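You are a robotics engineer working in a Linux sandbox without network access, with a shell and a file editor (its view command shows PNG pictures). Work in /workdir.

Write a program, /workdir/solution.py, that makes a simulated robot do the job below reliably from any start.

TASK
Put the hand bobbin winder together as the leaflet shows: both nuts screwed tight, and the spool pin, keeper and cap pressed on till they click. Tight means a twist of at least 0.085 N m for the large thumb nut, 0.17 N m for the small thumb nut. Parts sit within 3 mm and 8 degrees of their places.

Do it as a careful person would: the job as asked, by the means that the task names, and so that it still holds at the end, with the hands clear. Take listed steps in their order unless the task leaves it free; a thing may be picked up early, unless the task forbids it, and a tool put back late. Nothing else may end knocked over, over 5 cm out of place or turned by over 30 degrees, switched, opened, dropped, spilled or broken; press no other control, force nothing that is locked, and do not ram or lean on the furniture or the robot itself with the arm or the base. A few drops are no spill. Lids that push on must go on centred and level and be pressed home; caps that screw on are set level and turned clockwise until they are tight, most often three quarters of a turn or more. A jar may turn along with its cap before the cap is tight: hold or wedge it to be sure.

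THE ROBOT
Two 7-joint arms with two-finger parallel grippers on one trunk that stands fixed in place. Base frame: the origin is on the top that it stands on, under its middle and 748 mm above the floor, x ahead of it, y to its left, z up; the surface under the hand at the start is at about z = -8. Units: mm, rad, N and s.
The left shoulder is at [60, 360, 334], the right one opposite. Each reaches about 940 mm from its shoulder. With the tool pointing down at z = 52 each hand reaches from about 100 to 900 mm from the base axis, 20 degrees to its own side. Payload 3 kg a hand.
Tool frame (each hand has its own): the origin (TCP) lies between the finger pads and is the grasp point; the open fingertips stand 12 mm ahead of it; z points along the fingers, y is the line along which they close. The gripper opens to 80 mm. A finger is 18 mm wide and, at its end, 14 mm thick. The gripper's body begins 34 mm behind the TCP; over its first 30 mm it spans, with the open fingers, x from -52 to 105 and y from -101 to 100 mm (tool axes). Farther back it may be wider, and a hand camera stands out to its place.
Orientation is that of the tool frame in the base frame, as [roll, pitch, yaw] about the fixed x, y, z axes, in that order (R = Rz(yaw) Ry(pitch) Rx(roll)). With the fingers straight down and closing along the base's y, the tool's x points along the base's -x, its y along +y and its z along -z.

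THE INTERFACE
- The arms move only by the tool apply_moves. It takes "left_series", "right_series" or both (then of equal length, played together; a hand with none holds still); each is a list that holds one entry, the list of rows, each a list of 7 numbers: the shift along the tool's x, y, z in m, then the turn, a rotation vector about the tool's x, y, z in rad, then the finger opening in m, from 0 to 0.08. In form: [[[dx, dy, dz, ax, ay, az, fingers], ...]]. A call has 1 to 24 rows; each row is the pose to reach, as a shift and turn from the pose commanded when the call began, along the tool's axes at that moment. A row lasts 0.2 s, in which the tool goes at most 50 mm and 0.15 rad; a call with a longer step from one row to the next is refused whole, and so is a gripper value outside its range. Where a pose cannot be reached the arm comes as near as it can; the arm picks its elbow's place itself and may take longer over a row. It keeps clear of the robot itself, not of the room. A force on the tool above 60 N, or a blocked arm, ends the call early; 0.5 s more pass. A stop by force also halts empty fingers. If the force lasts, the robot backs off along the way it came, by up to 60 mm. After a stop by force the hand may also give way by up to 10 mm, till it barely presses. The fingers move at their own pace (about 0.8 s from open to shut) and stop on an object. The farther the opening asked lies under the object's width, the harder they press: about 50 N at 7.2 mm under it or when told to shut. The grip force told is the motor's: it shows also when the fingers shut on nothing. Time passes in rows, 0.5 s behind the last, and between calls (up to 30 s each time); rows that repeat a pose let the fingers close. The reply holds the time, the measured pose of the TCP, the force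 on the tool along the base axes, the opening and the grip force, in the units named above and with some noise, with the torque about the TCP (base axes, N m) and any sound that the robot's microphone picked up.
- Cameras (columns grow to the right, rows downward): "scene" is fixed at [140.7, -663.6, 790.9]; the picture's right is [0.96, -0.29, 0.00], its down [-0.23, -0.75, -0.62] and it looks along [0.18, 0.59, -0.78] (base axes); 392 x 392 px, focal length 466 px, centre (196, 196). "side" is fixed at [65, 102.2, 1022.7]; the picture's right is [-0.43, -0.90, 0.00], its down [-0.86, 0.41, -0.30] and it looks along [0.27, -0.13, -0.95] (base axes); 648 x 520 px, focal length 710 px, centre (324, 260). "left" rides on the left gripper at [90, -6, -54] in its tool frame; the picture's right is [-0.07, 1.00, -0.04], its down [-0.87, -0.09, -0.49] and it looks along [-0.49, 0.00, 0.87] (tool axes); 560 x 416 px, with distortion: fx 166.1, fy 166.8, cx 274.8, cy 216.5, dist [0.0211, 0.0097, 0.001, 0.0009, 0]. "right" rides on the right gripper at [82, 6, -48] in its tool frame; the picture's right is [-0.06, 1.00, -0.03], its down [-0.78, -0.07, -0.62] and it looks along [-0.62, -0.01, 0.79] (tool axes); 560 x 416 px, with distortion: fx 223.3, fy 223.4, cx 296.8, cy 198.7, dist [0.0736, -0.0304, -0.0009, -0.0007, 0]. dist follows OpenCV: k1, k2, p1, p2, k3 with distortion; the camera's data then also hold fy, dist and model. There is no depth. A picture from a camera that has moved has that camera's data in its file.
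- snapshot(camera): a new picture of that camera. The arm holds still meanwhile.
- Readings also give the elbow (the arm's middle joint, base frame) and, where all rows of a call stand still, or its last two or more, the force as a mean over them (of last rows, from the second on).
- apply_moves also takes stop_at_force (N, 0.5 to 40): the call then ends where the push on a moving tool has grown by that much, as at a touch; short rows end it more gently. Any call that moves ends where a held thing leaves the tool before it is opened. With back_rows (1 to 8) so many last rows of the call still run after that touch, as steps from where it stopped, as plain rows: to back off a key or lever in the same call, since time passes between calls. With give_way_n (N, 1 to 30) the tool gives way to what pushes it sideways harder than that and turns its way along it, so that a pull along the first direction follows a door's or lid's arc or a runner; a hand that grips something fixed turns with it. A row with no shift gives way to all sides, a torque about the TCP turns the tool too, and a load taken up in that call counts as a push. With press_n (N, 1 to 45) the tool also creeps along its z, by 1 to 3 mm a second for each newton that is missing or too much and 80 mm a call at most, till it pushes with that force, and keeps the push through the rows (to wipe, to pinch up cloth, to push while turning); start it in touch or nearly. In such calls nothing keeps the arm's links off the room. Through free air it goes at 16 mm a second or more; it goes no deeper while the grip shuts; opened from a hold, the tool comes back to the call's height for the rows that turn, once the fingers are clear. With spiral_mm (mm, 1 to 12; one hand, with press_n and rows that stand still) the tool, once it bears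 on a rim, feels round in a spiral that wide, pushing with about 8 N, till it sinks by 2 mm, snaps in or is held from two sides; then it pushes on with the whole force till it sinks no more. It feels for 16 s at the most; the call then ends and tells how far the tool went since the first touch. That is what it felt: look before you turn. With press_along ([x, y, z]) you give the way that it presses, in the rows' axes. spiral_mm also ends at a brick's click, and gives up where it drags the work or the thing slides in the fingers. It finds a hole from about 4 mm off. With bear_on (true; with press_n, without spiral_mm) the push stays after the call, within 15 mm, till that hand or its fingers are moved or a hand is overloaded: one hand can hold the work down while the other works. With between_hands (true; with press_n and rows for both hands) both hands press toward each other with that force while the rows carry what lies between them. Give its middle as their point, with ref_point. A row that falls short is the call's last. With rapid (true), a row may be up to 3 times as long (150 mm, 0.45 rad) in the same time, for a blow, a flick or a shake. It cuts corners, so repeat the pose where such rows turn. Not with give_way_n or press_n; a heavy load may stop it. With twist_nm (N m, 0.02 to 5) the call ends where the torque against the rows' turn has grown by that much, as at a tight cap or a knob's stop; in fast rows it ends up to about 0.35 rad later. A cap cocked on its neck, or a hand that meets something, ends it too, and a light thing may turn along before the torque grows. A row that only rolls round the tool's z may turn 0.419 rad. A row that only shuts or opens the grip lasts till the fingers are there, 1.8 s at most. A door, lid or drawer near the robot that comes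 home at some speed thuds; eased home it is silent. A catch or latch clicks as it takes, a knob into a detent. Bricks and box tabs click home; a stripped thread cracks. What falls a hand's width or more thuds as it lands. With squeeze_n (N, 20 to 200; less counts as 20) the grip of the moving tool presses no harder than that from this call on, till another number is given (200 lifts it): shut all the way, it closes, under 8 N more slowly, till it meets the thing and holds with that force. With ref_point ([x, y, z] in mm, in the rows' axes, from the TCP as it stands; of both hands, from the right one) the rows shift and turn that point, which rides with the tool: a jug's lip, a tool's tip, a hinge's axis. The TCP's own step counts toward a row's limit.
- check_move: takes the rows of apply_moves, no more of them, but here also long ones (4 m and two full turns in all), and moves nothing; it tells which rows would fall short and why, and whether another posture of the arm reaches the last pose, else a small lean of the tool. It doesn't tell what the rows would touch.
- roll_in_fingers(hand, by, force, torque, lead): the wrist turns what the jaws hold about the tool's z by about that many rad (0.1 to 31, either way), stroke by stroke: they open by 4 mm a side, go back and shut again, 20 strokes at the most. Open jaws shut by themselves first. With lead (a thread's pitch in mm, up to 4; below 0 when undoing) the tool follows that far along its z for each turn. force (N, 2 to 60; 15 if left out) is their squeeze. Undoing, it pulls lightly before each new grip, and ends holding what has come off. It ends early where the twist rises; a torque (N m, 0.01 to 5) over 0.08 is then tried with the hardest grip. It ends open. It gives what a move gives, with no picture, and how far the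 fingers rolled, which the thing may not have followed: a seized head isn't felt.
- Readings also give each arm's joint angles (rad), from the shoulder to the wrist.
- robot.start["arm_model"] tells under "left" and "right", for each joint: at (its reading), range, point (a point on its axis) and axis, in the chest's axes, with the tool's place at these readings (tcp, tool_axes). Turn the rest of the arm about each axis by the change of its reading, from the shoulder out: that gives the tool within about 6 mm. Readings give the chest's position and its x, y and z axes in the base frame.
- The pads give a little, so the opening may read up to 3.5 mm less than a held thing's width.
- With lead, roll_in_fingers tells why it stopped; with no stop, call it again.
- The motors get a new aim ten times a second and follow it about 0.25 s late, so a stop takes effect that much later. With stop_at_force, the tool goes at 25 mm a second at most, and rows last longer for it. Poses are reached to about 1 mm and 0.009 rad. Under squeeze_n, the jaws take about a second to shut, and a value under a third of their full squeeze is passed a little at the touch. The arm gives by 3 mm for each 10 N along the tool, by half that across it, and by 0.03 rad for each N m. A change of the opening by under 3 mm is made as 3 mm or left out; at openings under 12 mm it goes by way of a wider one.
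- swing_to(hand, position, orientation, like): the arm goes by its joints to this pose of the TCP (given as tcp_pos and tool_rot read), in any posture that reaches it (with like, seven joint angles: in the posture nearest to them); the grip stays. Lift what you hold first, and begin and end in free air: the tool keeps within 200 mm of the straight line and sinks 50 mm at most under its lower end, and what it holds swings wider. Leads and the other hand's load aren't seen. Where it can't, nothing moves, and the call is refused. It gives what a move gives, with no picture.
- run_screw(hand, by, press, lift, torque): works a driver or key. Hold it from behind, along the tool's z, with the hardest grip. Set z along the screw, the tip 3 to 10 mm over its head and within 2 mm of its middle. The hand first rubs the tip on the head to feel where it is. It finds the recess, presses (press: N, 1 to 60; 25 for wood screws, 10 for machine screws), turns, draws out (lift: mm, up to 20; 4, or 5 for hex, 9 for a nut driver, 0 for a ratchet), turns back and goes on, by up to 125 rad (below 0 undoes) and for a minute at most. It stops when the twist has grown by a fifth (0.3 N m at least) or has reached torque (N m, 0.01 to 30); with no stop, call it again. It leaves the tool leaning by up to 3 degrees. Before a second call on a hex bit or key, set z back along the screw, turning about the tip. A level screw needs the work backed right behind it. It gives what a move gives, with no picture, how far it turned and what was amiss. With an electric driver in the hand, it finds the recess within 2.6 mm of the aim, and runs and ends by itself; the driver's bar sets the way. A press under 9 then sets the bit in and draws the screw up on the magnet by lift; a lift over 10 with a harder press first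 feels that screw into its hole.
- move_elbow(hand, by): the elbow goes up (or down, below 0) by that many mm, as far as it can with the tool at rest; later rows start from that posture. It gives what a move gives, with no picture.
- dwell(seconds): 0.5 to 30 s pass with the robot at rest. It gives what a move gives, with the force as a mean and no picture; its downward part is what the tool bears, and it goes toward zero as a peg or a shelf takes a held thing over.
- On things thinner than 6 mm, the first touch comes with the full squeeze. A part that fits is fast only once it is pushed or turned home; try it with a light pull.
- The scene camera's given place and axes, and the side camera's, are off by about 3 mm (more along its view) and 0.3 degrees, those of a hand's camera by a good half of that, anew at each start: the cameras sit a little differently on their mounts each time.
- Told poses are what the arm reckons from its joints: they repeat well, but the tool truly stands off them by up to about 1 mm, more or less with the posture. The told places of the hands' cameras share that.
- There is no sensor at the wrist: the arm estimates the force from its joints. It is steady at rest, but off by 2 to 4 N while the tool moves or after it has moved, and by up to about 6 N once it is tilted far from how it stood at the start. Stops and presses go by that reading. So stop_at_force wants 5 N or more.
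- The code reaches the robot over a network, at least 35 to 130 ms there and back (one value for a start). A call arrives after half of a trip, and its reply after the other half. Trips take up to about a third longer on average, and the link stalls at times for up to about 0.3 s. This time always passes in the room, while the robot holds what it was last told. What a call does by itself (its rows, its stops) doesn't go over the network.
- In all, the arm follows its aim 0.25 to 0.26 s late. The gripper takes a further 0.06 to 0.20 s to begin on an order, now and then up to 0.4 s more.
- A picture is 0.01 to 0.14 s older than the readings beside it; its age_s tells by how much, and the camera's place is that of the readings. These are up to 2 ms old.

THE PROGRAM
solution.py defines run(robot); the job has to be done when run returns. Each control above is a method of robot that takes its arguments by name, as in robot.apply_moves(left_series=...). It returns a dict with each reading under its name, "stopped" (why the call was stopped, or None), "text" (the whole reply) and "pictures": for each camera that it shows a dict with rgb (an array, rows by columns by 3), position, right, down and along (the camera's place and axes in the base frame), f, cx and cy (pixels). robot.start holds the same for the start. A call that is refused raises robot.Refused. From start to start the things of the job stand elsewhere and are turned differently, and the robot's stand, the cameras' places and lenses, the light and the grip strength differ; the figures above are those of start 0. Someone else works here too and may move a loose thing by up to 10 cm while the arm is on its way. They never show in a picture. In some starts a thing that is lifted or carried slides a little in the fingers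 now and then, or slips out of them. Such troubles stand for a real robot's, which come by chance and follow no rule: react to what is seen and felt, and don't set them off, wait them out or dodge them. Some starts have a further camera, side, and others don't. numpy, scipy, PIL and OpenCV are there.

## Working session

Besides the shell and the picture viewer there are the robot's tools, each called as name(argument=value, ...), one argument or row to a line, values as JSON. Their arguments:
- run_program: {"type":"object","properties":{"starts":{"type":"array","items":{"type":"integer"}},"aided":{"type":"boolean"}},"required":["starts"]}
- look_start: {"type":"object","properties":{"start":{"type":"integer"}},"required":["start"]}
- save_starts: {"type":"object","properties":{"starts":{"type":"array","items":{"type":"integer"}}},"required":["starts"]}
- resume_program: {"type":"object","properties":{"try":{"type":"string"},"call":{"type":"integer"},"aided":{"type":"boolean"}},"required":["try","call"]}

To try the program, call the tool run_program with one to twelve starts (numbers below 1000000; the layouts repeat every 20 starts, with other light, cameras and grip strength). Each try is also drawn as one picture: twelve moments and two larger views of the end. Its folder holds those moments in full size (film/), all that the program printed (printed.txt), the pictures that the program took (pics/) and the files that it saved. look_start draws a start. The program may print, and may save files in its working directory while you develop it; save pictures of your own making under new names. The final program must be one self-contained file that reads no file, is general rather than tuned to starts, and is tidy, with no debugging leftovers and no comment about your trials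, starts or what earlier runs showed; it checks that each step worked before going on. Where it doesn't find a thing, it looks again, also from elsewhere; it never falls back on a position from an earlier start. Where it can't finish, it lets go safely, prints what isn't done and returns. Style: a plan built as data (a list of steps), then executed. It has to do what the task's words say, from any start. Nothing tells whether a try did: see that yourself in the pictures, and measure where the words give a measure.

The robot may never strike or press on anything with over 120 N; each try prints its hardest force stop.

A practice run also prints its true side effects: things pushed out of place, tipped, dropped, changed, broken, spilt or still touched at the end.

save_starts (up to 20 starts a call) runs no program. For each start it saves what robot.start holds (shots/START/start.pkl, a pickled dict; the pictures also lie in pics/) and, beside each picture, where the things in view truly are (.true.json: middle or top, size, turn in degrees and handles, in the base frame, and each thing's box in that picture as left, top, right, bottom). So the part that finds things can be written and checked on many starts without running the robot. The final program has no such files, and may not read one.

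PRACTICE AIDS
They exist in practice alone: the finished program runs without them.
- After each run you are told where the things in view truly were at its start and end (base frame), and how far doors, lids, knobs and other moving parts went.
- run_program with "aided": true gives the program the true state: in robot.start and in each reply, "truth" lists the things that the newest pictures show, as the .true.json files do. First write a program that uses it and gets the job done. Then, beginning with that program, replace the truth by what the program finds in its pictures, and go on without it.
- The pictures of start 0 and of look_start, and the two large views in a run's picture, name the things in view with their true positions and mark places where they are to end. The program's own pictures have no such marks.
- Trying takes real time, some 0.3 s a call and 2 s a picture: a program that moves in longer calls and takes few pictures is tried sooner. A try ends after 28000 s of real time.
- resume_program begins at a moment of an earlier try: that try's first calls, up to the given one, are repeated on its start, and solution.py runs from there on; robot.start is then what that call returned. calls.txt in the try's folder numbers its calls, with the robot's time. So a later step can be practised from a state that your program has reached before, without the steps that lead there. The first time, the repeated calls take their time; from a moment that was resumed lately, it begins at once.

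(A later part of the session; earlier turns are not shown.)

```bash
cd /workdir && wc -l src/*.py && cat src/f_plan.py
```

```text
  161 src/a_kit.py
  204 src/b_vision.py
   72 src/c_search.py
  278 src/d_scene.py
  280 src/e_hand.py
  202 src/f_plan.py
  531 src/g_job.py
   46 src/h_run.py
 1774 total
# --------------------------------------------------------------------------- choosing grips

TILTS = (0.0, -0.15, -0.3, -0.45, -0.6, 0.15)
TIPPING = (-0.7, 0.3)            # the farthest that a hand can tilt just over the board
ROLLS = (0.0, 0.12, -0.12, 0.24, -0.24, 0.34, -0.34)
PAD = np.array([0.0, 0.0, 3.0])  # the point between the pads that a part's axis goes through
DETOUR = 25.0                    # the cost of first moving a part to a better place
CRAMPED = 6.5                    # the cost of a grip at which it may be better to slide the part first
HOVER = 135.0                    # height of the TCP over the board when it travels


@dataclass
class Stance:
    """A pose for a hand, and how awkward it is."""
    cost: float
    hand: Hand
    pos: np.ndarray
    attitude: np.ndarray
    opening: float
    slide: np.ndarray = None  # where shut fingers are to draw a part from there


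def corners(boxes):
    return np.vstack([lattice(*box.T) for box in boxes])


def grip_width(step, scale, along=None):
    """How wide the part is where it is held: from above, or from the side so far along it."""
    height = step.grip if along is None else along - 9
    return 2 * scale * outer_radius(step.part, height, height + 18)


def upright_tcp(tip, attitude, axis=UP):
    """Where the TCP is when it holds a part by its top, with the fingers' foremost edge level with tip."""
    rot = tool_axes(attitude)
    return tip + 9 * axis * abs(axis @ rot[:, ::2]).sum() - rot @ PAD


def upright_tilt(held):
    """The tilt at which a held part stands upright."""
    return np.arctan2(-held.axis[0], -held.axis[2])


def yaws_round(hand, place):
    return hand.arm.easy_yaw(place) + np.arange(-2.6, 2.61, 0.2)


def stances(scene, hand, poses, opening, obstacles, leeway=9.0):
    """Those of the poses (place, attitude) that are clear and in reach from above, the best first.

    To keep the fingers off the ground, a pose may be raised by as much as the leeway.
    """
    boxes = hand.boxes(opening)
    tips, others = corners(boxes[1:3] + [[-2, -2, 0], [2, 2, 0]]), corners(np.delete(boxes, (1, 2), 0))
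    rated = []
    for pos, attitude in poses:
        rot = tool_axes(attitude)
        points = np.vstack([pos + tips @ rot.T - 1.3 * UP, pos + others @ rot.T - 4 * UP])
        rise = max((scene.ground(points) - points[:, 2]).max(), 0)
        pos = pos - rise * rot[:, 2] / abs(rot[2, 2])
        gap = clearance(obstacles, pos, rot, boxes) if rise <= leeway else 0
        if gap > 1:
            out = np.linalg.norm(hand.arm.outreach(pos, attitude))
            cost = (8 / min(gap, 12) + 2 * abs(attitude[1]) ** 0.5 + 6 * abs(attitude[2]) + (rise / 5) ** 2
                    + 0.08 * (attitude[0] - hand.arm.easy_yaw(pos)) ** 2
                    + max((out - 560) / 200, (335 - out) / 25, 0)
                    + sum(bad.cost for bad in scene.shunned if bad.hand is hand
                          and np.linalg.norm((bad.pos - pos)[:2]) < 90 and abs(bad.attitude[0] - attitude[0]) < 0.7))
            rated.append(Stance(cost, hand, pos, np.array(attitude), opening))
    for stance in sorted(rated, key=lambda stance: stance.cost):
        over = np.array([*stance.pos[:2], max(scene.level + HOVER + 15, stance.pos[2] + 90)])
        if hand.reaches(over, stance.attitude) and hand.reaches(stance.pos, stance.attitude):
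            yield stance


def seat_stance(scene, hand, step, tilt):
    """The best pose in which to hold the part at its seat, or None."""
    tip = scene.seat(step).at(step.grip)
    attitudes = [(yaw, tilt, 0.0) for yaw in yaws_round(hand, tip)]
    return next(stances(scene, hand, [(upright_tcp(tip, attitude), attitude) for attitude in attitudes],
                        grip_width(step, scene.scale) + PLAY, scene.obstacles(post=step.post)), None)


def hold_stance(scene, hand, step):
    """The best pose for shut fingers to bear on an end of the plate, with room for a hand at the part's seat."""
    room = skin(replace(scene.seat(step), scale=1.0, rows=stack([(112, 40, 300)])), 8)
    spots = scene.base.world(lattice((-104, 104), (-50, -25, 0, 25, 50), [PLATE_TOP + 2]))
    poses = [(spot - 12 * tool_axes((yaw, tilt, 0))[:, 2], (yaw, tilt, 0)) for spot in spots
             for yaw in yaws_round(hand, spot)[::2] for tilt in (0, 0.2, 0.35, 0.5, -0.3)
             if hand.arm.sign * (spot - scene.base.pos)[1] > 0]
    return next(stances(scene, hand, poses, 0, np.vstack([scene.obstacles(), room])), None)


def pick_poses(hand, part, step, tilt, along):
    """Poses in which the fingers close across a part's axis, from its top or so far along its side."""
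    x, y, z = part.axis
    if along is None:
        lean = turn(part.lean * unit(np.array([-y, x, 0])))
        attitudes = [attitude_of(lean @ tool_axes((yaw, tilt, 0)), yaw) for yaw in yaws_round(hand, part.pos)]
        return [(upright_tcp(part.at(step.grip), attitude, part.axis), attitude) for attitude in attitudes]
    easy = hand.arm.easy_yaw(part.pos)
    attitudes = [(easy + wrap(np.arctan2(way * y, way * x) + way * np.tan(roll) * z - easy), tilt, roll)
                 for way in (1, -1) for roll in ROLLS]
    return [(part.at(along) - tool_axes(attitude) @ PAD, attitude) for attitude in attitudes]


def free_end(held, step):
    """How far along a part that one hand holds from the side the other hand's pads can take it."""
    return max(step.grip + 9, held.local(PAD)[2] + 27)


def handover_stances(scene, giver, taker, held, opening, step):
    """Poses in which a part held from the side is taken by its top, or None if there are none."""
    def works(stance):
        rot = tool_axes(stance.attitude)
        return (clearance(obstacles, stance.pos, rot, stance.hand.boxes(stance.opening)) > 10
                and all(stance.hand.reaches(stance.pos - back * rot[:, 2], stance.attitude) for back in (0, 90)))

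    along = free_end(held, step)
    if along > HEIGHT[step.part]:
        return None
    obstacles, way = scene.obstacles(), np.sign(upright_tilt(held))
    shell = np.vstack([lattice(*[np.linspace(low, high, int((high - low) / 12) + 2) for low, high in box.T])
                       for box in giver.boxes(opening)])
    for lean, slant in ((0.85, 0.0), (0.65, 0.0), (0.75, 0.2), (0.65, 0.4)):
        for x, y in ((400, 230), (400, 150), (400, -200), (420, 0)):
            give = Stance(8 * slant, giver, np.array([x, scene.base.pos[1] + giver.arm.sign * y, scene.level + 170]),
                          np.array([-way * giver.arm.sign * np.pi / 2, upright_tilt(held) - way * lean, 0]), opening)
            part = held.moved(give.pos, tool_axes(give.attitude))
            attitude = np.array([giver.arm.sign * np.pi / 2, lean + slant, 0])
            take = Stance(give.cost, taker, part.at(along) - tool_axes(attitude) @ PAD,
                          attitude, grip_width(step, scene.scale, along) + PLAY + 4)
            gap = clearance(give.pos + shell @ tool_axes(give.attitude).T, take.pos, tool_axes(attitude),
                            taker.boxes(take.opening))
            if gap > 4 and works(give) and works(take):
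                return give, take
    return None


def onward_cost(scene, stance, other, part, step):
    """How awkward it is to go on with a part that was taken in this way."""
    held = part.seen_from(stance.pos, tool_axes(stance.attitude))
    if not part.lying:
        then = seat_stance(scene, stance.hand, step, upright_tilt(held))
    elif part.name in LONG:
        then = (handover_stances(scene, stance.hand, other, held, stance.opening, step) or [None])[0]
    else:
        return 0.0 if upright_tilt(held) * stance.attitude[1] < 0 else DETOUR
    return then.cost if then else DETOUR


def pick_stance(scene, hands, part, step, only=None, slide=0.0):
    """The best way to take a loose part such that it can also be brought to its seat, or else be stood up."""
    around, best, least = scene.obstacles(without=part), None, np.inf
    part = replace(part, pos=part.pos + slide)
    tilts = TIPPING if part.lying and part.name not in LONG else TILTS
    places = (step.side_grips or [HEIGHT[part.name] / 2]) if part.lying else [None]
    for tilt, along, (hand, other) in product(tilts, places, (hands, hands[::-1])):
        if only not in (None, hand) or least < 1.4 + 2 * abs(tilt) ** 0.5:
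            continue
        width = grip_width(step, scene.scale, along)
        rows = part.rows[len(PROFILES[part.name]):] if along is None else part.rows[part.rows[:, 2] > width]
        obstacles = np.vstack([around, skin(replace(part, rows=rows))]) if len(rows) else around
        bite = min(4.5, 0.55 * HEIGHT[part.name]) + 5 * abs(tilt)
        leeway = 9.0 if part.lying else np.clip((HEIGHT[part.name] - step.grip) * scene.scale - bite, 0, 9)
        options = stances(scene, hand, pick_poses(hand, part, step, tilt, along), width + PLAY, obstacles, leeway)
        for stance in islice(options, 3 if part.lying else 1):
            cost = stance.cost + onward_cost(scene, stance, other, part, step)
            if cost < least:
                best, least = replace(stance, cost=cost), cost
    return best


def slide_stances(scene, hands, part, step, only=None):
    """Poses for shut fingers on a part's top that draw it to a place where it can be taken."""
    around, shell = scene.obstacles(without=part), skin(part)
    summit = shell[shell[:, 2] > shell[:, 2].max() - 1].mean(0)
    near = around[np.linalg.norm(around - summit, axis=1) < 160]
    for distance, heading in lattice((35, 70), np.arange(0, 2 * np.pi, np.pi / 8)):
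        way = np.linspace(0, distance, 8)[:, None, None] * (np.cos(heading), np.sin(heading), 0)
        swept = np.vstack(shell[::3] + way[1:])
        if ((scene.ground(swept) > swept[:, 2] + 2).any() or np.ptp(scene.ground(summit + way)) > 1
                or (cdist(near, swept) < 4).any()):
            continue
        then = pick_stance(scene, hands, part, step, slide=way[-1, 0])
        for hand in hands:
            if then and only in (None, hand):
                attitudes = [(yaw, tilt, 0) for yaw in yaws_round(hand, summit) for tilt in (0, 0.15, 0.3, -0.3, -0.6)]
                poses = [(upright_tcp(summit, attitude), attitude) for attitude in attitudes]
                for stance in islice(stances(scene, hand, poses, 0, np.vstack(around - way[[0, 3, 7]])), 1):
                    cost = stance.cost + then.cost + distance / 35 + len(scene.shunned)
                    yield replace(stance, cost=cost, slide=way[-1, 0])


def next_stance(scene, hands, part, step, only=None):
    """How to take a loose part, or to slide it where it stands too cramped for that; None if neither works."""
    options = [stance for stance in [pick_stance(scene, hands, part, step, only)] if stance]
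    if not options or options[0].cost > CRAMPED and part.name in (*SQUAT, "spool pin"):
        options += slide_stances(scene, hands, part, step, only)
    return min(options, key=lambda stance: stance.cost, default=None)
```

```bash
cd /workdir && cat src/g_job.py
```

```text
# --------------------------------------------------------------------------- doing the job

class Job:
    TIME_LIMIT = 3000.0
    PRESSES = (10, 14, 18, 22, 26, 30, 34, 38, 42, 45, 45, 48, 51)
    STROKE, STROKES = 3.0, 17  # a stroke of the wrist, and the most that a nut's thread takes
    KNURL = np.pi / 4          # a nut's rim repeats after so much
    NOTCH_SQUEEZES = (45,) * 14 + (200,) * 12  # the hardest grip jars the arm, so it is kept for slippery pads
    ELBOW_BACK = np.array([0.55, -0.95, -1.1, 2.55, -0.85, 1.3, 0.25])  # leaves the other arm the most room

    def __init__(self, robot, plan):
        self.hands = [Hand(robot, "left"), Hand(robot, "right")]
        self.mishaps = Trouble, robot.Refused
        self.plan, self.done = plan, []
        self.scene, self.sweeps = None, []

    def other(self, hand):
        return self.hands[hand is self.hands[0]]

    # ---- getting about

    def straighten_elbow(self, hand, obstacles):
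        """Puts a wandered elbow back up, where the hand has room to stray meanwhile."""
        like = hand.arm.posture(hand.aim, hand.attitude)
        if like is not None:
            way = [hand.arm.forward(joints)[:2] for joints in np.linspace(hand.joints, like, 7)]
            if all(pos[2] > self.scene.level + 90 and clearance(obstacles, pos, rot, hand.boxes()) > 30
                   for pos, rot in way):
                hand.swing(hand.aim, hand.attitude)

    def unwind(self, hand):
        """Frees an arm whose joints are at their ends: high over the work, they turn back to the usual posture."""
        out = hand.pos[:2] - hand.arm.shoulder
        pos = np.r_[hand.arm.shoulder + unit(out) * np.clip(np.linalg.norm(out), 380, 480), self.scene.level + 280]
        attitude = (hand.arm.easy_yaw(pos), 0, 0)
        hand.resync()
        hand.move([*hand.pos[:2], pos[2]])
        hand.resync()
        usual = hand.arm.posture(pos, attitude)
        if usual is not None:
            way = np.linspace(hand.joints, usual, int(abs(usual - hand.joints).sum() / 0.06) + 2)
            hand.play([hand.arm.forward(joints)[:2] for joints in way])
            hand.resync()
            hand.swing(pos, attitude)

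    def way_to(self, hand, goal, obstacles):
        """The corners of the lowest way that is clear."""
        def gap(poses):
            return min(clearance(obstacles, pos, tool_axes(attitude), boxes) for pos, attitude in poses)

        ends, boxes = [(hand.aim, hand.attitude), goal], hand.boxes()
        if np.linalg.norm((goal[0] - hand.aim)[:2]) < 90 and gap(hand.line(*ends, 10)) >= np.clip(gap(ends) - 1, 4, 14):
            return [goal]
        ways = [[(np.array([*pos[:2], max(pos[2], self.scene.level + HOVER + extra)]), attitude) for pos, attitude in ends]
                for extra in (0, 30, 60, 100, 140, 190)]
        return max(ways, key=lambda way: min(gap(hand.line(*way, 10)), 28 if hand.held else 14)) + [goal]

    def travel(self, hand, pos, attitude):
        obstacles, goal = self.scene.obstacles(), (np.array(pos, float), np.array(attitude, float))
        for _ in range(2):
            if np.linalg.norm(hand.aim - hand.pos) > 2:
                hand.resync()
            self.straighten_elbow(hand, obstacles)
            for place, turned in self.way_to(hand, goal, obstacles):
                if np.linalg.norm(place - hand.aim) + 100 * np.linalg.norm(turned - hand.attitude) > 0.5:
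                    if hand.move(place, turned, rest=1)["stopped"]:
                        raise Trouble(f"the {hand.side} arm was stopped on its way")
                    if np.linalg.norm(hand.pos - place) > 10:
                        break
                    self.straighten_elbow(hand, obstacles)
            else:
                return
            self.unwind(hand)
        raise Trouble(f"the {hand.side} arm fell short of its goal")

    @staticmethod
    def rest_pose(hand):
        return np.array([360.0, hand.arm.sign * 620, 290]), np.array([hand.arm.sign * 0.3, 0, 0])

    def park(self, hand):
        pos, attitude = self.rest_pose(hand)
        if np.linalg.norm(hand.pos - pos) > 30:
            self.travel(hand, pos, attitude)
        hand.swing(pos, attitude, self.ELBOW_BACK)

    def inspect(self, hand, pos, attitude, aside=True):
        """Views of what lies under a pose, from beside it and from there; from higher up if need be."""
        obstacles, boxes, rot = self.scene.obstacles(), hand.boxes(), tool_axes(attitude)
        views, margin = [], 20 if hand.held else 9
        for offsets in [[(60, 0), (35, 45), (35, -45), (0, 50), (0, -50), (-40, 0)]] * aside + [[(0, 0)]]:
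            places = (pos + turn([0, 0, attitude[0]]) @ (*offset, rise)
                      for rise in range(0, 200, 15) for offset in offsets)
            place = next((p for p in places
                          if clearance(obstacles, p, rot, boxes) > margin and hand.reaches(p, attitude)), None)
            if place is None:
                raise Trouble("there is no room to look from")
            self.travel(hand, place, attitude)
            views.append(hand.look())
        return views

    # ---- finding things

    def overlook(self, hand, x, y):
        """A view straight down, from a height that is clear of everything on the board."""
        pos, attitude = (x, hand.arm.sign * y, 195), (0, -0.45, 0)
        if self.scene:
            self.travel(hand, pos, attitude)
        else:
            hand.move(pos, attitude, rest=1)
        return hand.look()

    def sweep(self, hand, shift=0.0):
        views = [self.overlook(hand, x, y + shift)
                 for x, y in ((470, 80), (340, 80), (340, 260), (470, 260), (470, 440), (340, 440))]
        hand.move(*self.rest_pose(hand))
        return views

    def search_base(self, hand):
        for x, y in ((390, 0), (450, 80), (340, -80)):
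            base = find_base([self.overlook(hand, x, y + aside) for aside in (70, -50)])
            if base:
                return base
        raise Trouble("the winder's base was not found")

    def calibrate(self, hand, base):
        """Learns how the hand's camera sits and how it sees colour, from views all round the base."""
        views = []
        for twist, height, tilt in ((1.1, 115, 0), (-0.1, 170, 0), (-1.2, 115, 0), (-2.3, 130, 0),
                                    (-0.6, 135, 0.4), (-0.6, 135, -0.45)):
            yaw = hand.arm.bearing(base.pos) + hand.arm.sign * twist
            hand.move(base.pos + turn([0, 0, yaw]) @ (30 * (tilt >= 0), 0, height), (yaw, tilt, 0), rest=2)
            views.append(hand.look())
        base, share = fit(base, views, (5, 5, 5), (0, 0, 0.05), 2, (20, 16, 12, 8, 5, 3, 2, 1.5),
                          mount=hand.mount_error)
        if share < 0.6:
            hand.mount_error[:] = 0
            return None
        plate = base.world(lattice(np.arange(-100, 101, 20), (-55, -10, 15, 55), [PLATE_TOP]))
        colours = [view.sample(view.project(plate)[None])[0][view.sees(plate)] for view in views]
        hand.gain *= PLATE_COLOUR / np.median(np.vstack(colours), 0)
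        return base

    def look_around(self):
        for hand in self.hands:
            hand.move([min(hand.aim[0], 450), hand.aim[1], max(hand.aim[2], 310)])
            hand.move(*self.rest_pose(hand))
            hand.swing(*self.rest_pose(hand))
        bases, views = [], []
        for hand in self.hands:
            base = self.calibrate(hand, self.search_base(hand)) or self.calibrate(hand, self.search_base(hand))
            if base is None:
                raise Trouble("the winder's base could not be measured")
            bases.append(base)
            views += self.sweep(hand)
        self.scene = Scene(replace(base, pos=np.mean([b.pos for b in bases], 0),
                                   scale=np.mean([b.scale for b in bases])), views)
        self.scene.take_stock(views, self.wanted() + ["holder"] * 2)
        self.scene.note_fixtures()

    def wanted(self):
        return [step.part for step in self.plan if step not in self.scene.mounted]

    def look_around_again(self, shift):
        views = []
        for hand in self.hands:
            self.park(self.other(hand))
            hand.grip(WIDE_OPEN)
            views += self.sweep(hand, shift)
        self.scene.take_stock(views, self.wanted())

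    def approach(self, step):
        """Brings a hand over the step's part and measures it from there. Returns it and the grip."""
        scene, hands = self.scene, self.hands
        part = None
        for _ in range(8):
            part = part or next((body for body in scene.loose if body.name == step.part), None)
            stance = part and next_stance(scene, hands, part, step)
            if not stance:
                if not self.sweeps:
                    break
                scene.loose, part = [body for body in scene.loose if body is not part], None
                self.look_around_again(self.sweeps.pop(0))
                continue
            hand, expected = stance.hand, part
            self.park(self.other(hand))
            hand.opening = WIDE_OPEN
            low = np.array([*stance.pos[:2], max(part.top[2] + 28, scene.level + 60)])
            for _ in range(2):
                views = self.inspect(hand, np.array([*low[:2], scene.level + HOVER]), stance.attitude, aside=False)
                views += self.inspect(hand, low, stance.attitude)
                part = scene.follow(part or expected, views, 120)
                if part and (scene.measure(part, views[-1:], [])[1] > 0.3 or not views[-1].sees(part.middle)):
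                    break
            if part and np.linalg.norm(part.middle - expected.middle) < 15:
                scene.follow_neighbours(part, views)
                stance = next_stance(scene, hands, part, step, only=hand)
                if stance:
                    return part, stance
        raise Trouble("no hand can get at it" if part else "it was not found")

    # ---- taking a part

    def sight_load(self, hand, view):
        """Looks how far the upright part has slid down in the fingers."""
        load = hand.held.moved(view.tcp, view.tool)
        fits = [fit(replace(load, pos=load.pos - slide * UP), [view], (0.3, 0.3, 1.5), reaches=(3, 2, 1.5))
                for slide in np.arange(0, min(HEIGHT[load.name], 28), 2.0)]
        body, share = best_of(fits)
        if share < fits[0][1] + 0.12:
            body, share = fits[0]
        if share > 0.4 and abs(body.pos[2] - load.pos[2]) > 1.5:
            hand.held = replace(hand.held, pos=hand.held.pos + (body.pos[2] - load.pos[2]) * view.tool[2])

    def close_on(self, hand, part, step, width):
        """Shuts the fingers on a part, which they centre, and notes how it sits in them."""
        hand.grip(0, squeeze_n=step.squeeze)
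        if not max(width - 5.5, 1.5) < hand.width < width + 2.5:
            hand.grip(width + PLAY)
            hand.move(hand.aim - 40 * hand.rot[:, 2], step=10)
            raise Trouble("the fingers did not close on it")
        held, hand.held_width = part.seen_from(hand.pos, hand.rot), hand.width
        hand.held = replace(held, pos=held.pos * (1, 0, 1), rot=turn([0, np.pi + upright_tilt(held), 0]),
                            rows=stack(PROFILES[part.name]))

    def touch_down(self, stance):
        """Sets the shut fingers on what is under them."""
        stance.hand.grip(0)
        self.travel(stance.hand, stance.pos + 25 * UP, stance.attitude)
        stance.hand.move(stance.pos - 12 * UP, step=2, stop_at_force=8)

    def fetch(self, step):
        """Takes the step's part so that it can be held upright. Returns the hand that has it."""
        part, stance = self.approach(step)
        hand, back = stance.hand, UP if part.lying else part.axis
        if stance.slide is not None:
            self.touch_down(stance)
            hand.push(8, stance.slide)
            part.pos += stance.slide
            raise Trouble("it stood too cramped and has been slid out first")
        hand.grip(stance.opening)
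        self.travel(hand, stance.pos + back * (hand.aim - stance.pos)[2] / back[2], stance.attitude)
        self.scene.loose.remove(part)
        hand.descend(stance.pos, back)
        self.close_on(hand, part, step, stance.opening - PLAY)
        hand.move(hand.aim + 25 * UP, step=6)
        if part.lying and part.name not in LONG:
            raise Trouble("it lay on its side and has to be stood up first")
        return self.hand_over(hand, step) if part.lying else hand

    def hand_over(self, giver, step):
        """Passes a part that is held from the side to the other hand, which takes it by its top."""
        taker = self.other(giver)
        pair = handover_stances(self.scene, giver, taker, giver.held, giver.width + PLAY, step)
        if pair is None:
            raise Trouble("it can't be passed from hand to hand")
        give, take = pair
        rot = tool_axes(take.attitude)
        self.travel(giver, give.pos, give.attitude)
        taker.opening = WIDE_OPEN
        self.travel(taker, take.pos + rot @ (0, 0, -90), take.attitude)
        views = []
        for offset in ((0, 40, -55), (0, -40, -55), (0, 0, -40)):
            taker.move(take.pos + rot @ offset, rest=2)
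            views.append(taker.look())
        part, share = fit(giver.load, views, (4, 4, 4), (0.1, 0.1, 0.1), reaches=(12, 8, 5, 3, 2, 1.5))
        if share < 0.4:
            raise Trouble("it could not be made out in the other hand")
        taker.grip(take.opening)
        pos = part.at(free_end(giver.held, step)) - rot @ PAD
        taker.move(pos - 6 * rot[:, 2], step=6)
        taker.settle(pos, tolerance=0.45, back=-rot[:, 2])
        self.close_on(taker, part, step, take.opening - PLAY - 4)
        giver.let_go(giver.width + 20)
        giver.move(giver.aim - 90 * giver.rot[:, 2], step=20)
        self.park(giver)
        return taker

    def set_down(self, hand):
        """Puts the held part on the nearest free spot of the board; a short one so that it tips on its foot."""
        scene, held = self.scene, hand.held
        obstacles, boxes = scene.obstacles(), hand.boxes()
        lying = held.name in LONG and abs(upright_tilt(held)) > 0.8
        tilt = 0.0 if lying else np.clip(upright_tilt(held), *TIPPING)
        spots = scene.board.world(lattice(*[np.arange(50 - half, half - 50, 20) for half in scene.board_half], [0]))
        rated = []
        for spot in spots:
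            attitude = (hand.arm.easy_yaw(spot), tilt, 0.0)
            rot = tool_axes(attitude)
            pos = spot - rot @ held.middle * (1, 1, 0) - UP * (corners(boxes) @ rot.T)[:, 2].min()
            rated.append((np.linalg.norm(pos - hand.pos) / 30 - clearance(obstacles, pos, rot, boxes), pos, attitude))
        for _, pos, attitude in sorted(rated, key=lambda option: option[0]):
            if hand.reaches(pos, attitude) and hand.reaches(pos + HOVER * UP, attitude):
                break
        else:
            raise Trouble("there is no place to put it")
        self.travel(hand, pos + 25 * UP, attitude)
        hand.move(pos - 12 * UP, step=2, stop_at_force=8)
        part = hand.load
        scene.loose.append(part if lying else replace(part, pos=[*part.pos[:2], scene.level], rot=np.eye(3)))
        hand.let_go(hand.width + PLAY + 3)

    # ---- putting it on

    def locate_base(self, hand, views):
        """Measures the base anew. Tells whether it stood about where it was expected."""
        scene, before = self.scene, self.scene.base
        for shift, swivel, reaches in ((2, 0.02, (4, 2.5, 1.5)), (8, 0.1, (24, 16, 9, 5, 2.5, 1.5))):
            base, share = fit(before, views, (shift, shift, 1), (0, 0, swivel), 0.2, reaches, scene.assembly())
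            if share > 0.6:
                break
        else:
            base = self.search_base(hand)
        scene.base = base
        return share > 0.6 and np.linalg.norm(base.pos - before.pos) < 8

    def aim_at_post(self, hand, step):
        """Carries the part over its post and measures where the post is. Returns its foot."""
        scene = self.scene
        for _ in range(3):
            stance = seat_stance(scene, hand, step, upright_tilt(hand.held))
            if stance is None:
                raise Trouble("there is no room for the hand at its seat")
            over = scene.base.world([*POSTS[step.post][0], step.entry + 26])
            views = self.inspect(hand, over - tool_axes(stance.attitude) @ hand.held.pos, stance.attitude)
            if self.locate_base(hand, views):
                break
        else:
            raise Trouble("the winder's base could not be measured")
        self.sight_load(hand, views[-1])
        foot = scene.base.world([*POSTS[step.post][0], 0])
        shaft = next((s for s in scene.mounted if s.post == step.post and s.part in SHAFTS), None)
        if shaft:
            body, share = fit(scene.seat(shaft), views, (1, 1, 1), (0.03, 0.03, 0), reaches=(7, 4, 2.5, 1.5),
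                              others=scene.assembly(shaft))
            if share > 0.4:
                foot[:2] = body.top[:2]
        return foot

    def lower(self, hand, step):
        """Lets the part down on its post as far as it goes with a light push."""
        def height():
            return (hand.load.pos[2] - foot[2]) / self.scene.scale

        for _ in range(3):
            foot = self.aim_at_post(hand, step)
            hand.settle(foot + UP * (step.entry * self.scene.scale + 3), hand.held.pos)
            over = hand.aim + 15 * UP
            hand.move(hand.aim - UP * (height() - step.rest + 12), step=1.5, stop_at_force=8)
            if height() > step.rest + 2.5:
                self.sight_load(hand, hand.look())
            if height() > max(step.rest + 2.5, step.entry - 2.5):
                hand.push(8, spiral_mm=4)
            elif height() > step.rest + 2.5:
                hand.press([12, 12])
            centred = np.linalg.norm((hand.load.pos - foot)[:2]) < 5
            if centred and height() < np.clip(step.entry - 2.2, step.rest + 3, step.rest + 8):
                return
            hand.move([*hand.aim[:2], over[2]], step=5)
        raise Trouble("it does not go down on its post")

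    def press_home(self, hand, step):
        """Presses harder and harder till it clicks: through the grip, and else on its top.

        A short part is pushed only lightly through the grip, since sliding fingers would strike what is under it.
        """
        hand.clicked |= self.other(hand).clicked
        if hand.held and not hand.clicked:
            room = hand.load.pos[2] - self.scene.seat(step).pos[2]
            hand.press(self.PRESSES if step.part in SHAFTS else self.PRESSES[:2], depth=room + 3)
        for _ in range(2):
            if not hand.clicked:
                top = self.sight_seated(hand, step, step.entry - step.seat).top
                hand.grip(0, squeeze_n=200)
                self.travel(hand, top + 25 * UP, (hand.attitude[0], 0, 0))
                hand.settle(top + 16 * UP)
                hand.move(top, step=1.5, stop_at_force=8)
                hand.press(self.PRESSES, depth=step.entry - step.seat)
        if not hand.clicked:
            raise Trouble("it did not click")

    def straddle_nut(self, hand, step):
        """Brings the open fingers round the nut's seat. Returns the hand's place and yaw."""
        pos = self.scene.seat(step).at(step.turn_grip) + 12 * UP
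        yaw = hand.arm.easy_yaw(pos)
        hand.let_go(grip_width(step, self.scene.scale) + PLAY)
        hand.move([*pos[:2], max(pos[2] + 6, hand.aim[2])], (yaw, 0, 0))
        hand.descend(pos)
        return pos, yaw

    def run_down(self, hand, step):
        """Spins the nut down its thread till it meets its seat; slippery pads may miss the feel of that."""
        pos, yaw = self.straddle_nut(hand, step)
        for _ in range(self.STROKES):
            hand.swivel(pos, yaw + self.STROKE / 2)
            rose = hand.roll(self.STROKE, step.lead)
            if np.linalg.norm(hand.pos - pos) > 6.5:
                raise Trouble("the hand strayed while turning it")
            if rose:
                break

    def tighten(self, hand, step):
        """Turns the seated nut on, notch by notch, till it has twice borne its twist with some to spare.

        The notches go round the knurl, since the pads bite only here and there. Tells whether the
        nut got tight; it gives up when the base turns along.
        """
        pos, yaw = self.straddle_nut(hand, step)
        base, angle, torques = self.scene.base, 0.6 * step.twist, [0.0]
        for notch, squeeze in enumerate(self.NOTCH_SQUEEZES):
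            hand.swivel(pos, yaw + self.KNURL / 2 - notch * angle % self.KNURL)
            torques = sorted([*torques, hand.twist(angle, squeeze)])
            if torques[-2] > step.twist + 0.1 * (1 - notch / len(self.NOTCH_SQUEEZES)):
                return True
            views = [hand.look()]
            base, share = best_of(fit(base, views, (8, 8, 0.5), (0, 0, 0.1), 0, reaches, self.scene.assembly())
                                  for reaches in ((4, 2.5, 1.5), (9, 5, 2.5, 1.5), (16, 9, 5, 2.5, 1.5)))
            if share < 0.4 or abs(base.rot[:, 0] @ self.scene.base.rot[:, 1]) > 0.06:
                break
        return False

    def bear_on_base(self, hand, step):
        """Holds the base down with the shut fingers, clear of a hand that works on the step's part."""
        stance = hold_stance(self.scene, hand, step)
        if stance is None:
            raise Trouble("there is no room to hold the base")
        self.touch_down(stance)
        hand.push(20, bear_on=True)

    def screw_tight(self, hand, step):
        """Screws the nut down and tightens it, with the base held if need be. Returns the hand that is over it."""
        self.run_down(hand, step)
        self.sight_seated(hand, step)
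        if self.tighten(hand, step):
            return hand
        nut = self.sight_seated(hand, step).pos
        self.park(hand)
        hand, holder = self.hands if nut[1] > self.scene.base.pos[1] else self.hands[::-1]
        self.bear_on_base(holder, step)
        self.travel(hand, [*nut[:2], self.scene.level + HOVER], (hand.arm.easy_yaw(nut), 0, 0))
        if not self.tighten(hand, step):
            raise Trouble("it did not get tight")
        self.park(holder)
        return hand

    def sight_seated(self, hand, step, tolerance=3.0):
        """Draws the hand back. Returns the part as it is seen on its post, at most so far over its seat."""
        scene = self.scene
        if hand.held:
            hand.let_go(grip_width(step, scene.scale) + PLAY)
        top = max(step.entry, step.seat + HEIGHT[step.part]) * scene.scale
        hand.move([*hand.aim[:2], max(scene.level + top + 30, hand.aim[2])], step=10)
        hand.grip(WIDE_OPEN)
        pos = np.array([*scene.seat(step).pos[:2], max(hand.aim[2], scene.level + 120)])
        for _ in range(2):
            views = self.inspect(hand, pos, hand.attitude)
            if self.locate_base(hand, views):
                break
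        seat = scene.seat(step)
        body, share = best_of(fit(replace(seat, pos=seat.pos + rise * UP), views, (0.7, 0.7, 2), reaches=(5, 3, 1.5),
                                  others=scene.assembly(step)) for rise in np.arange(0, tolerance, 3))
        x, y, z = body.pos - seat.pos
        least = 0.36 if step in scene.mounted else 0.5  # less will do where it was felt to go on
        if share < least or np.hypot(x, y) > max(tolerance, 4) or not -3 < z < tolerance:
            raise Trouble("it is not seen at its place")
        return body

    # ---- the whole step

    def free_hands(self):
        """Sets down what the hands hold and lifts them clear."""
        for hand in self.hands:
            with suppress(*self.mishaps):
                hand.move([*hand.aim[:2], max(hand.aim[2] + 60 * bool(hand.held), self.scene.level + HOVER)], step=10)
        for hand in sorted(self.hands, key=lambda hand: bool(hand.held)):
            with suppress(*self.mishaps):
                if hand.held:
                    self.set_down(hand)
                self.park(hand)

    def bring(self, step):
        """Gets the part on its post. Returns the hand that did it."""
        hand = self.fetch(step)
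        for either in self.hands:
            either.clicked = False
        self.lower(hand, step)
        self.scene.mounted.append(step)
        return hand

    def find_on_post(self, step):
        """After a mishap, looks whether the part is on its post. If so, returns the hand that is over it."""
        def missing():
            return self.wanted().count(step.part) > sum(body.name == step.part for body in scene.loose)

        scene = self.scene
        if step not in scene.mounted and missing() and self.sweeps:
            self.look_around_again(self.sweeps.pop(0))
        scene.mounted = list(self.done)
        if missing():
            options = filter(None, (seat_stance(scene, hand, step, 0.0) for hand in self.hands))
            for stance in sorted(options, key=lambda stance: stance.cost):
                self.park(self.other(stance.hand))
                self.travel(stance.hand, [*stance.pos[:2], scene.level + HOVER + 20], stance.attitude)
                with suppress(Trouble):
                    self.sight_seated(stance.hand, step, (step.entry if step.clicks else step.rest) + 3 - step.seat)
                    scene.mounted.append(step)
                    return stance.hand
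        return None

    def carry_out(self, step):
        """Does one step of the plan, in several tries if need be."""
        self.scene.shunned, self.sweeps = [], [0, 50, -60, 25, -30]
        for attempt in range(7):
            if max(hand.time for hand in self.hands) > self.TIME_LIMIT:
                break
            try:
                if any(hand.held for hand in self.hands):
                    raise Trouble("it could not be set down")
                hand = attempt and self.find_on_post(step) or self.bring(step)
                if step.clicks:
                    self.press_home(hand, step)
                if step.twist:
                    hand = self.screw_tight(hand, step)
                self.sight_seated(hand, step)
                self.done.append(step)
                return
            except self.mishaps as trouble:
                print(f"{step.part}: {trouble}")
                self.scene.shunned += [Stance(2.0, hand, hand.pos, hand.attitude, 0) for hand in self.hands]
                self.free_hands()
        raise Trouble(f"the {step.part} could not be put on")
```

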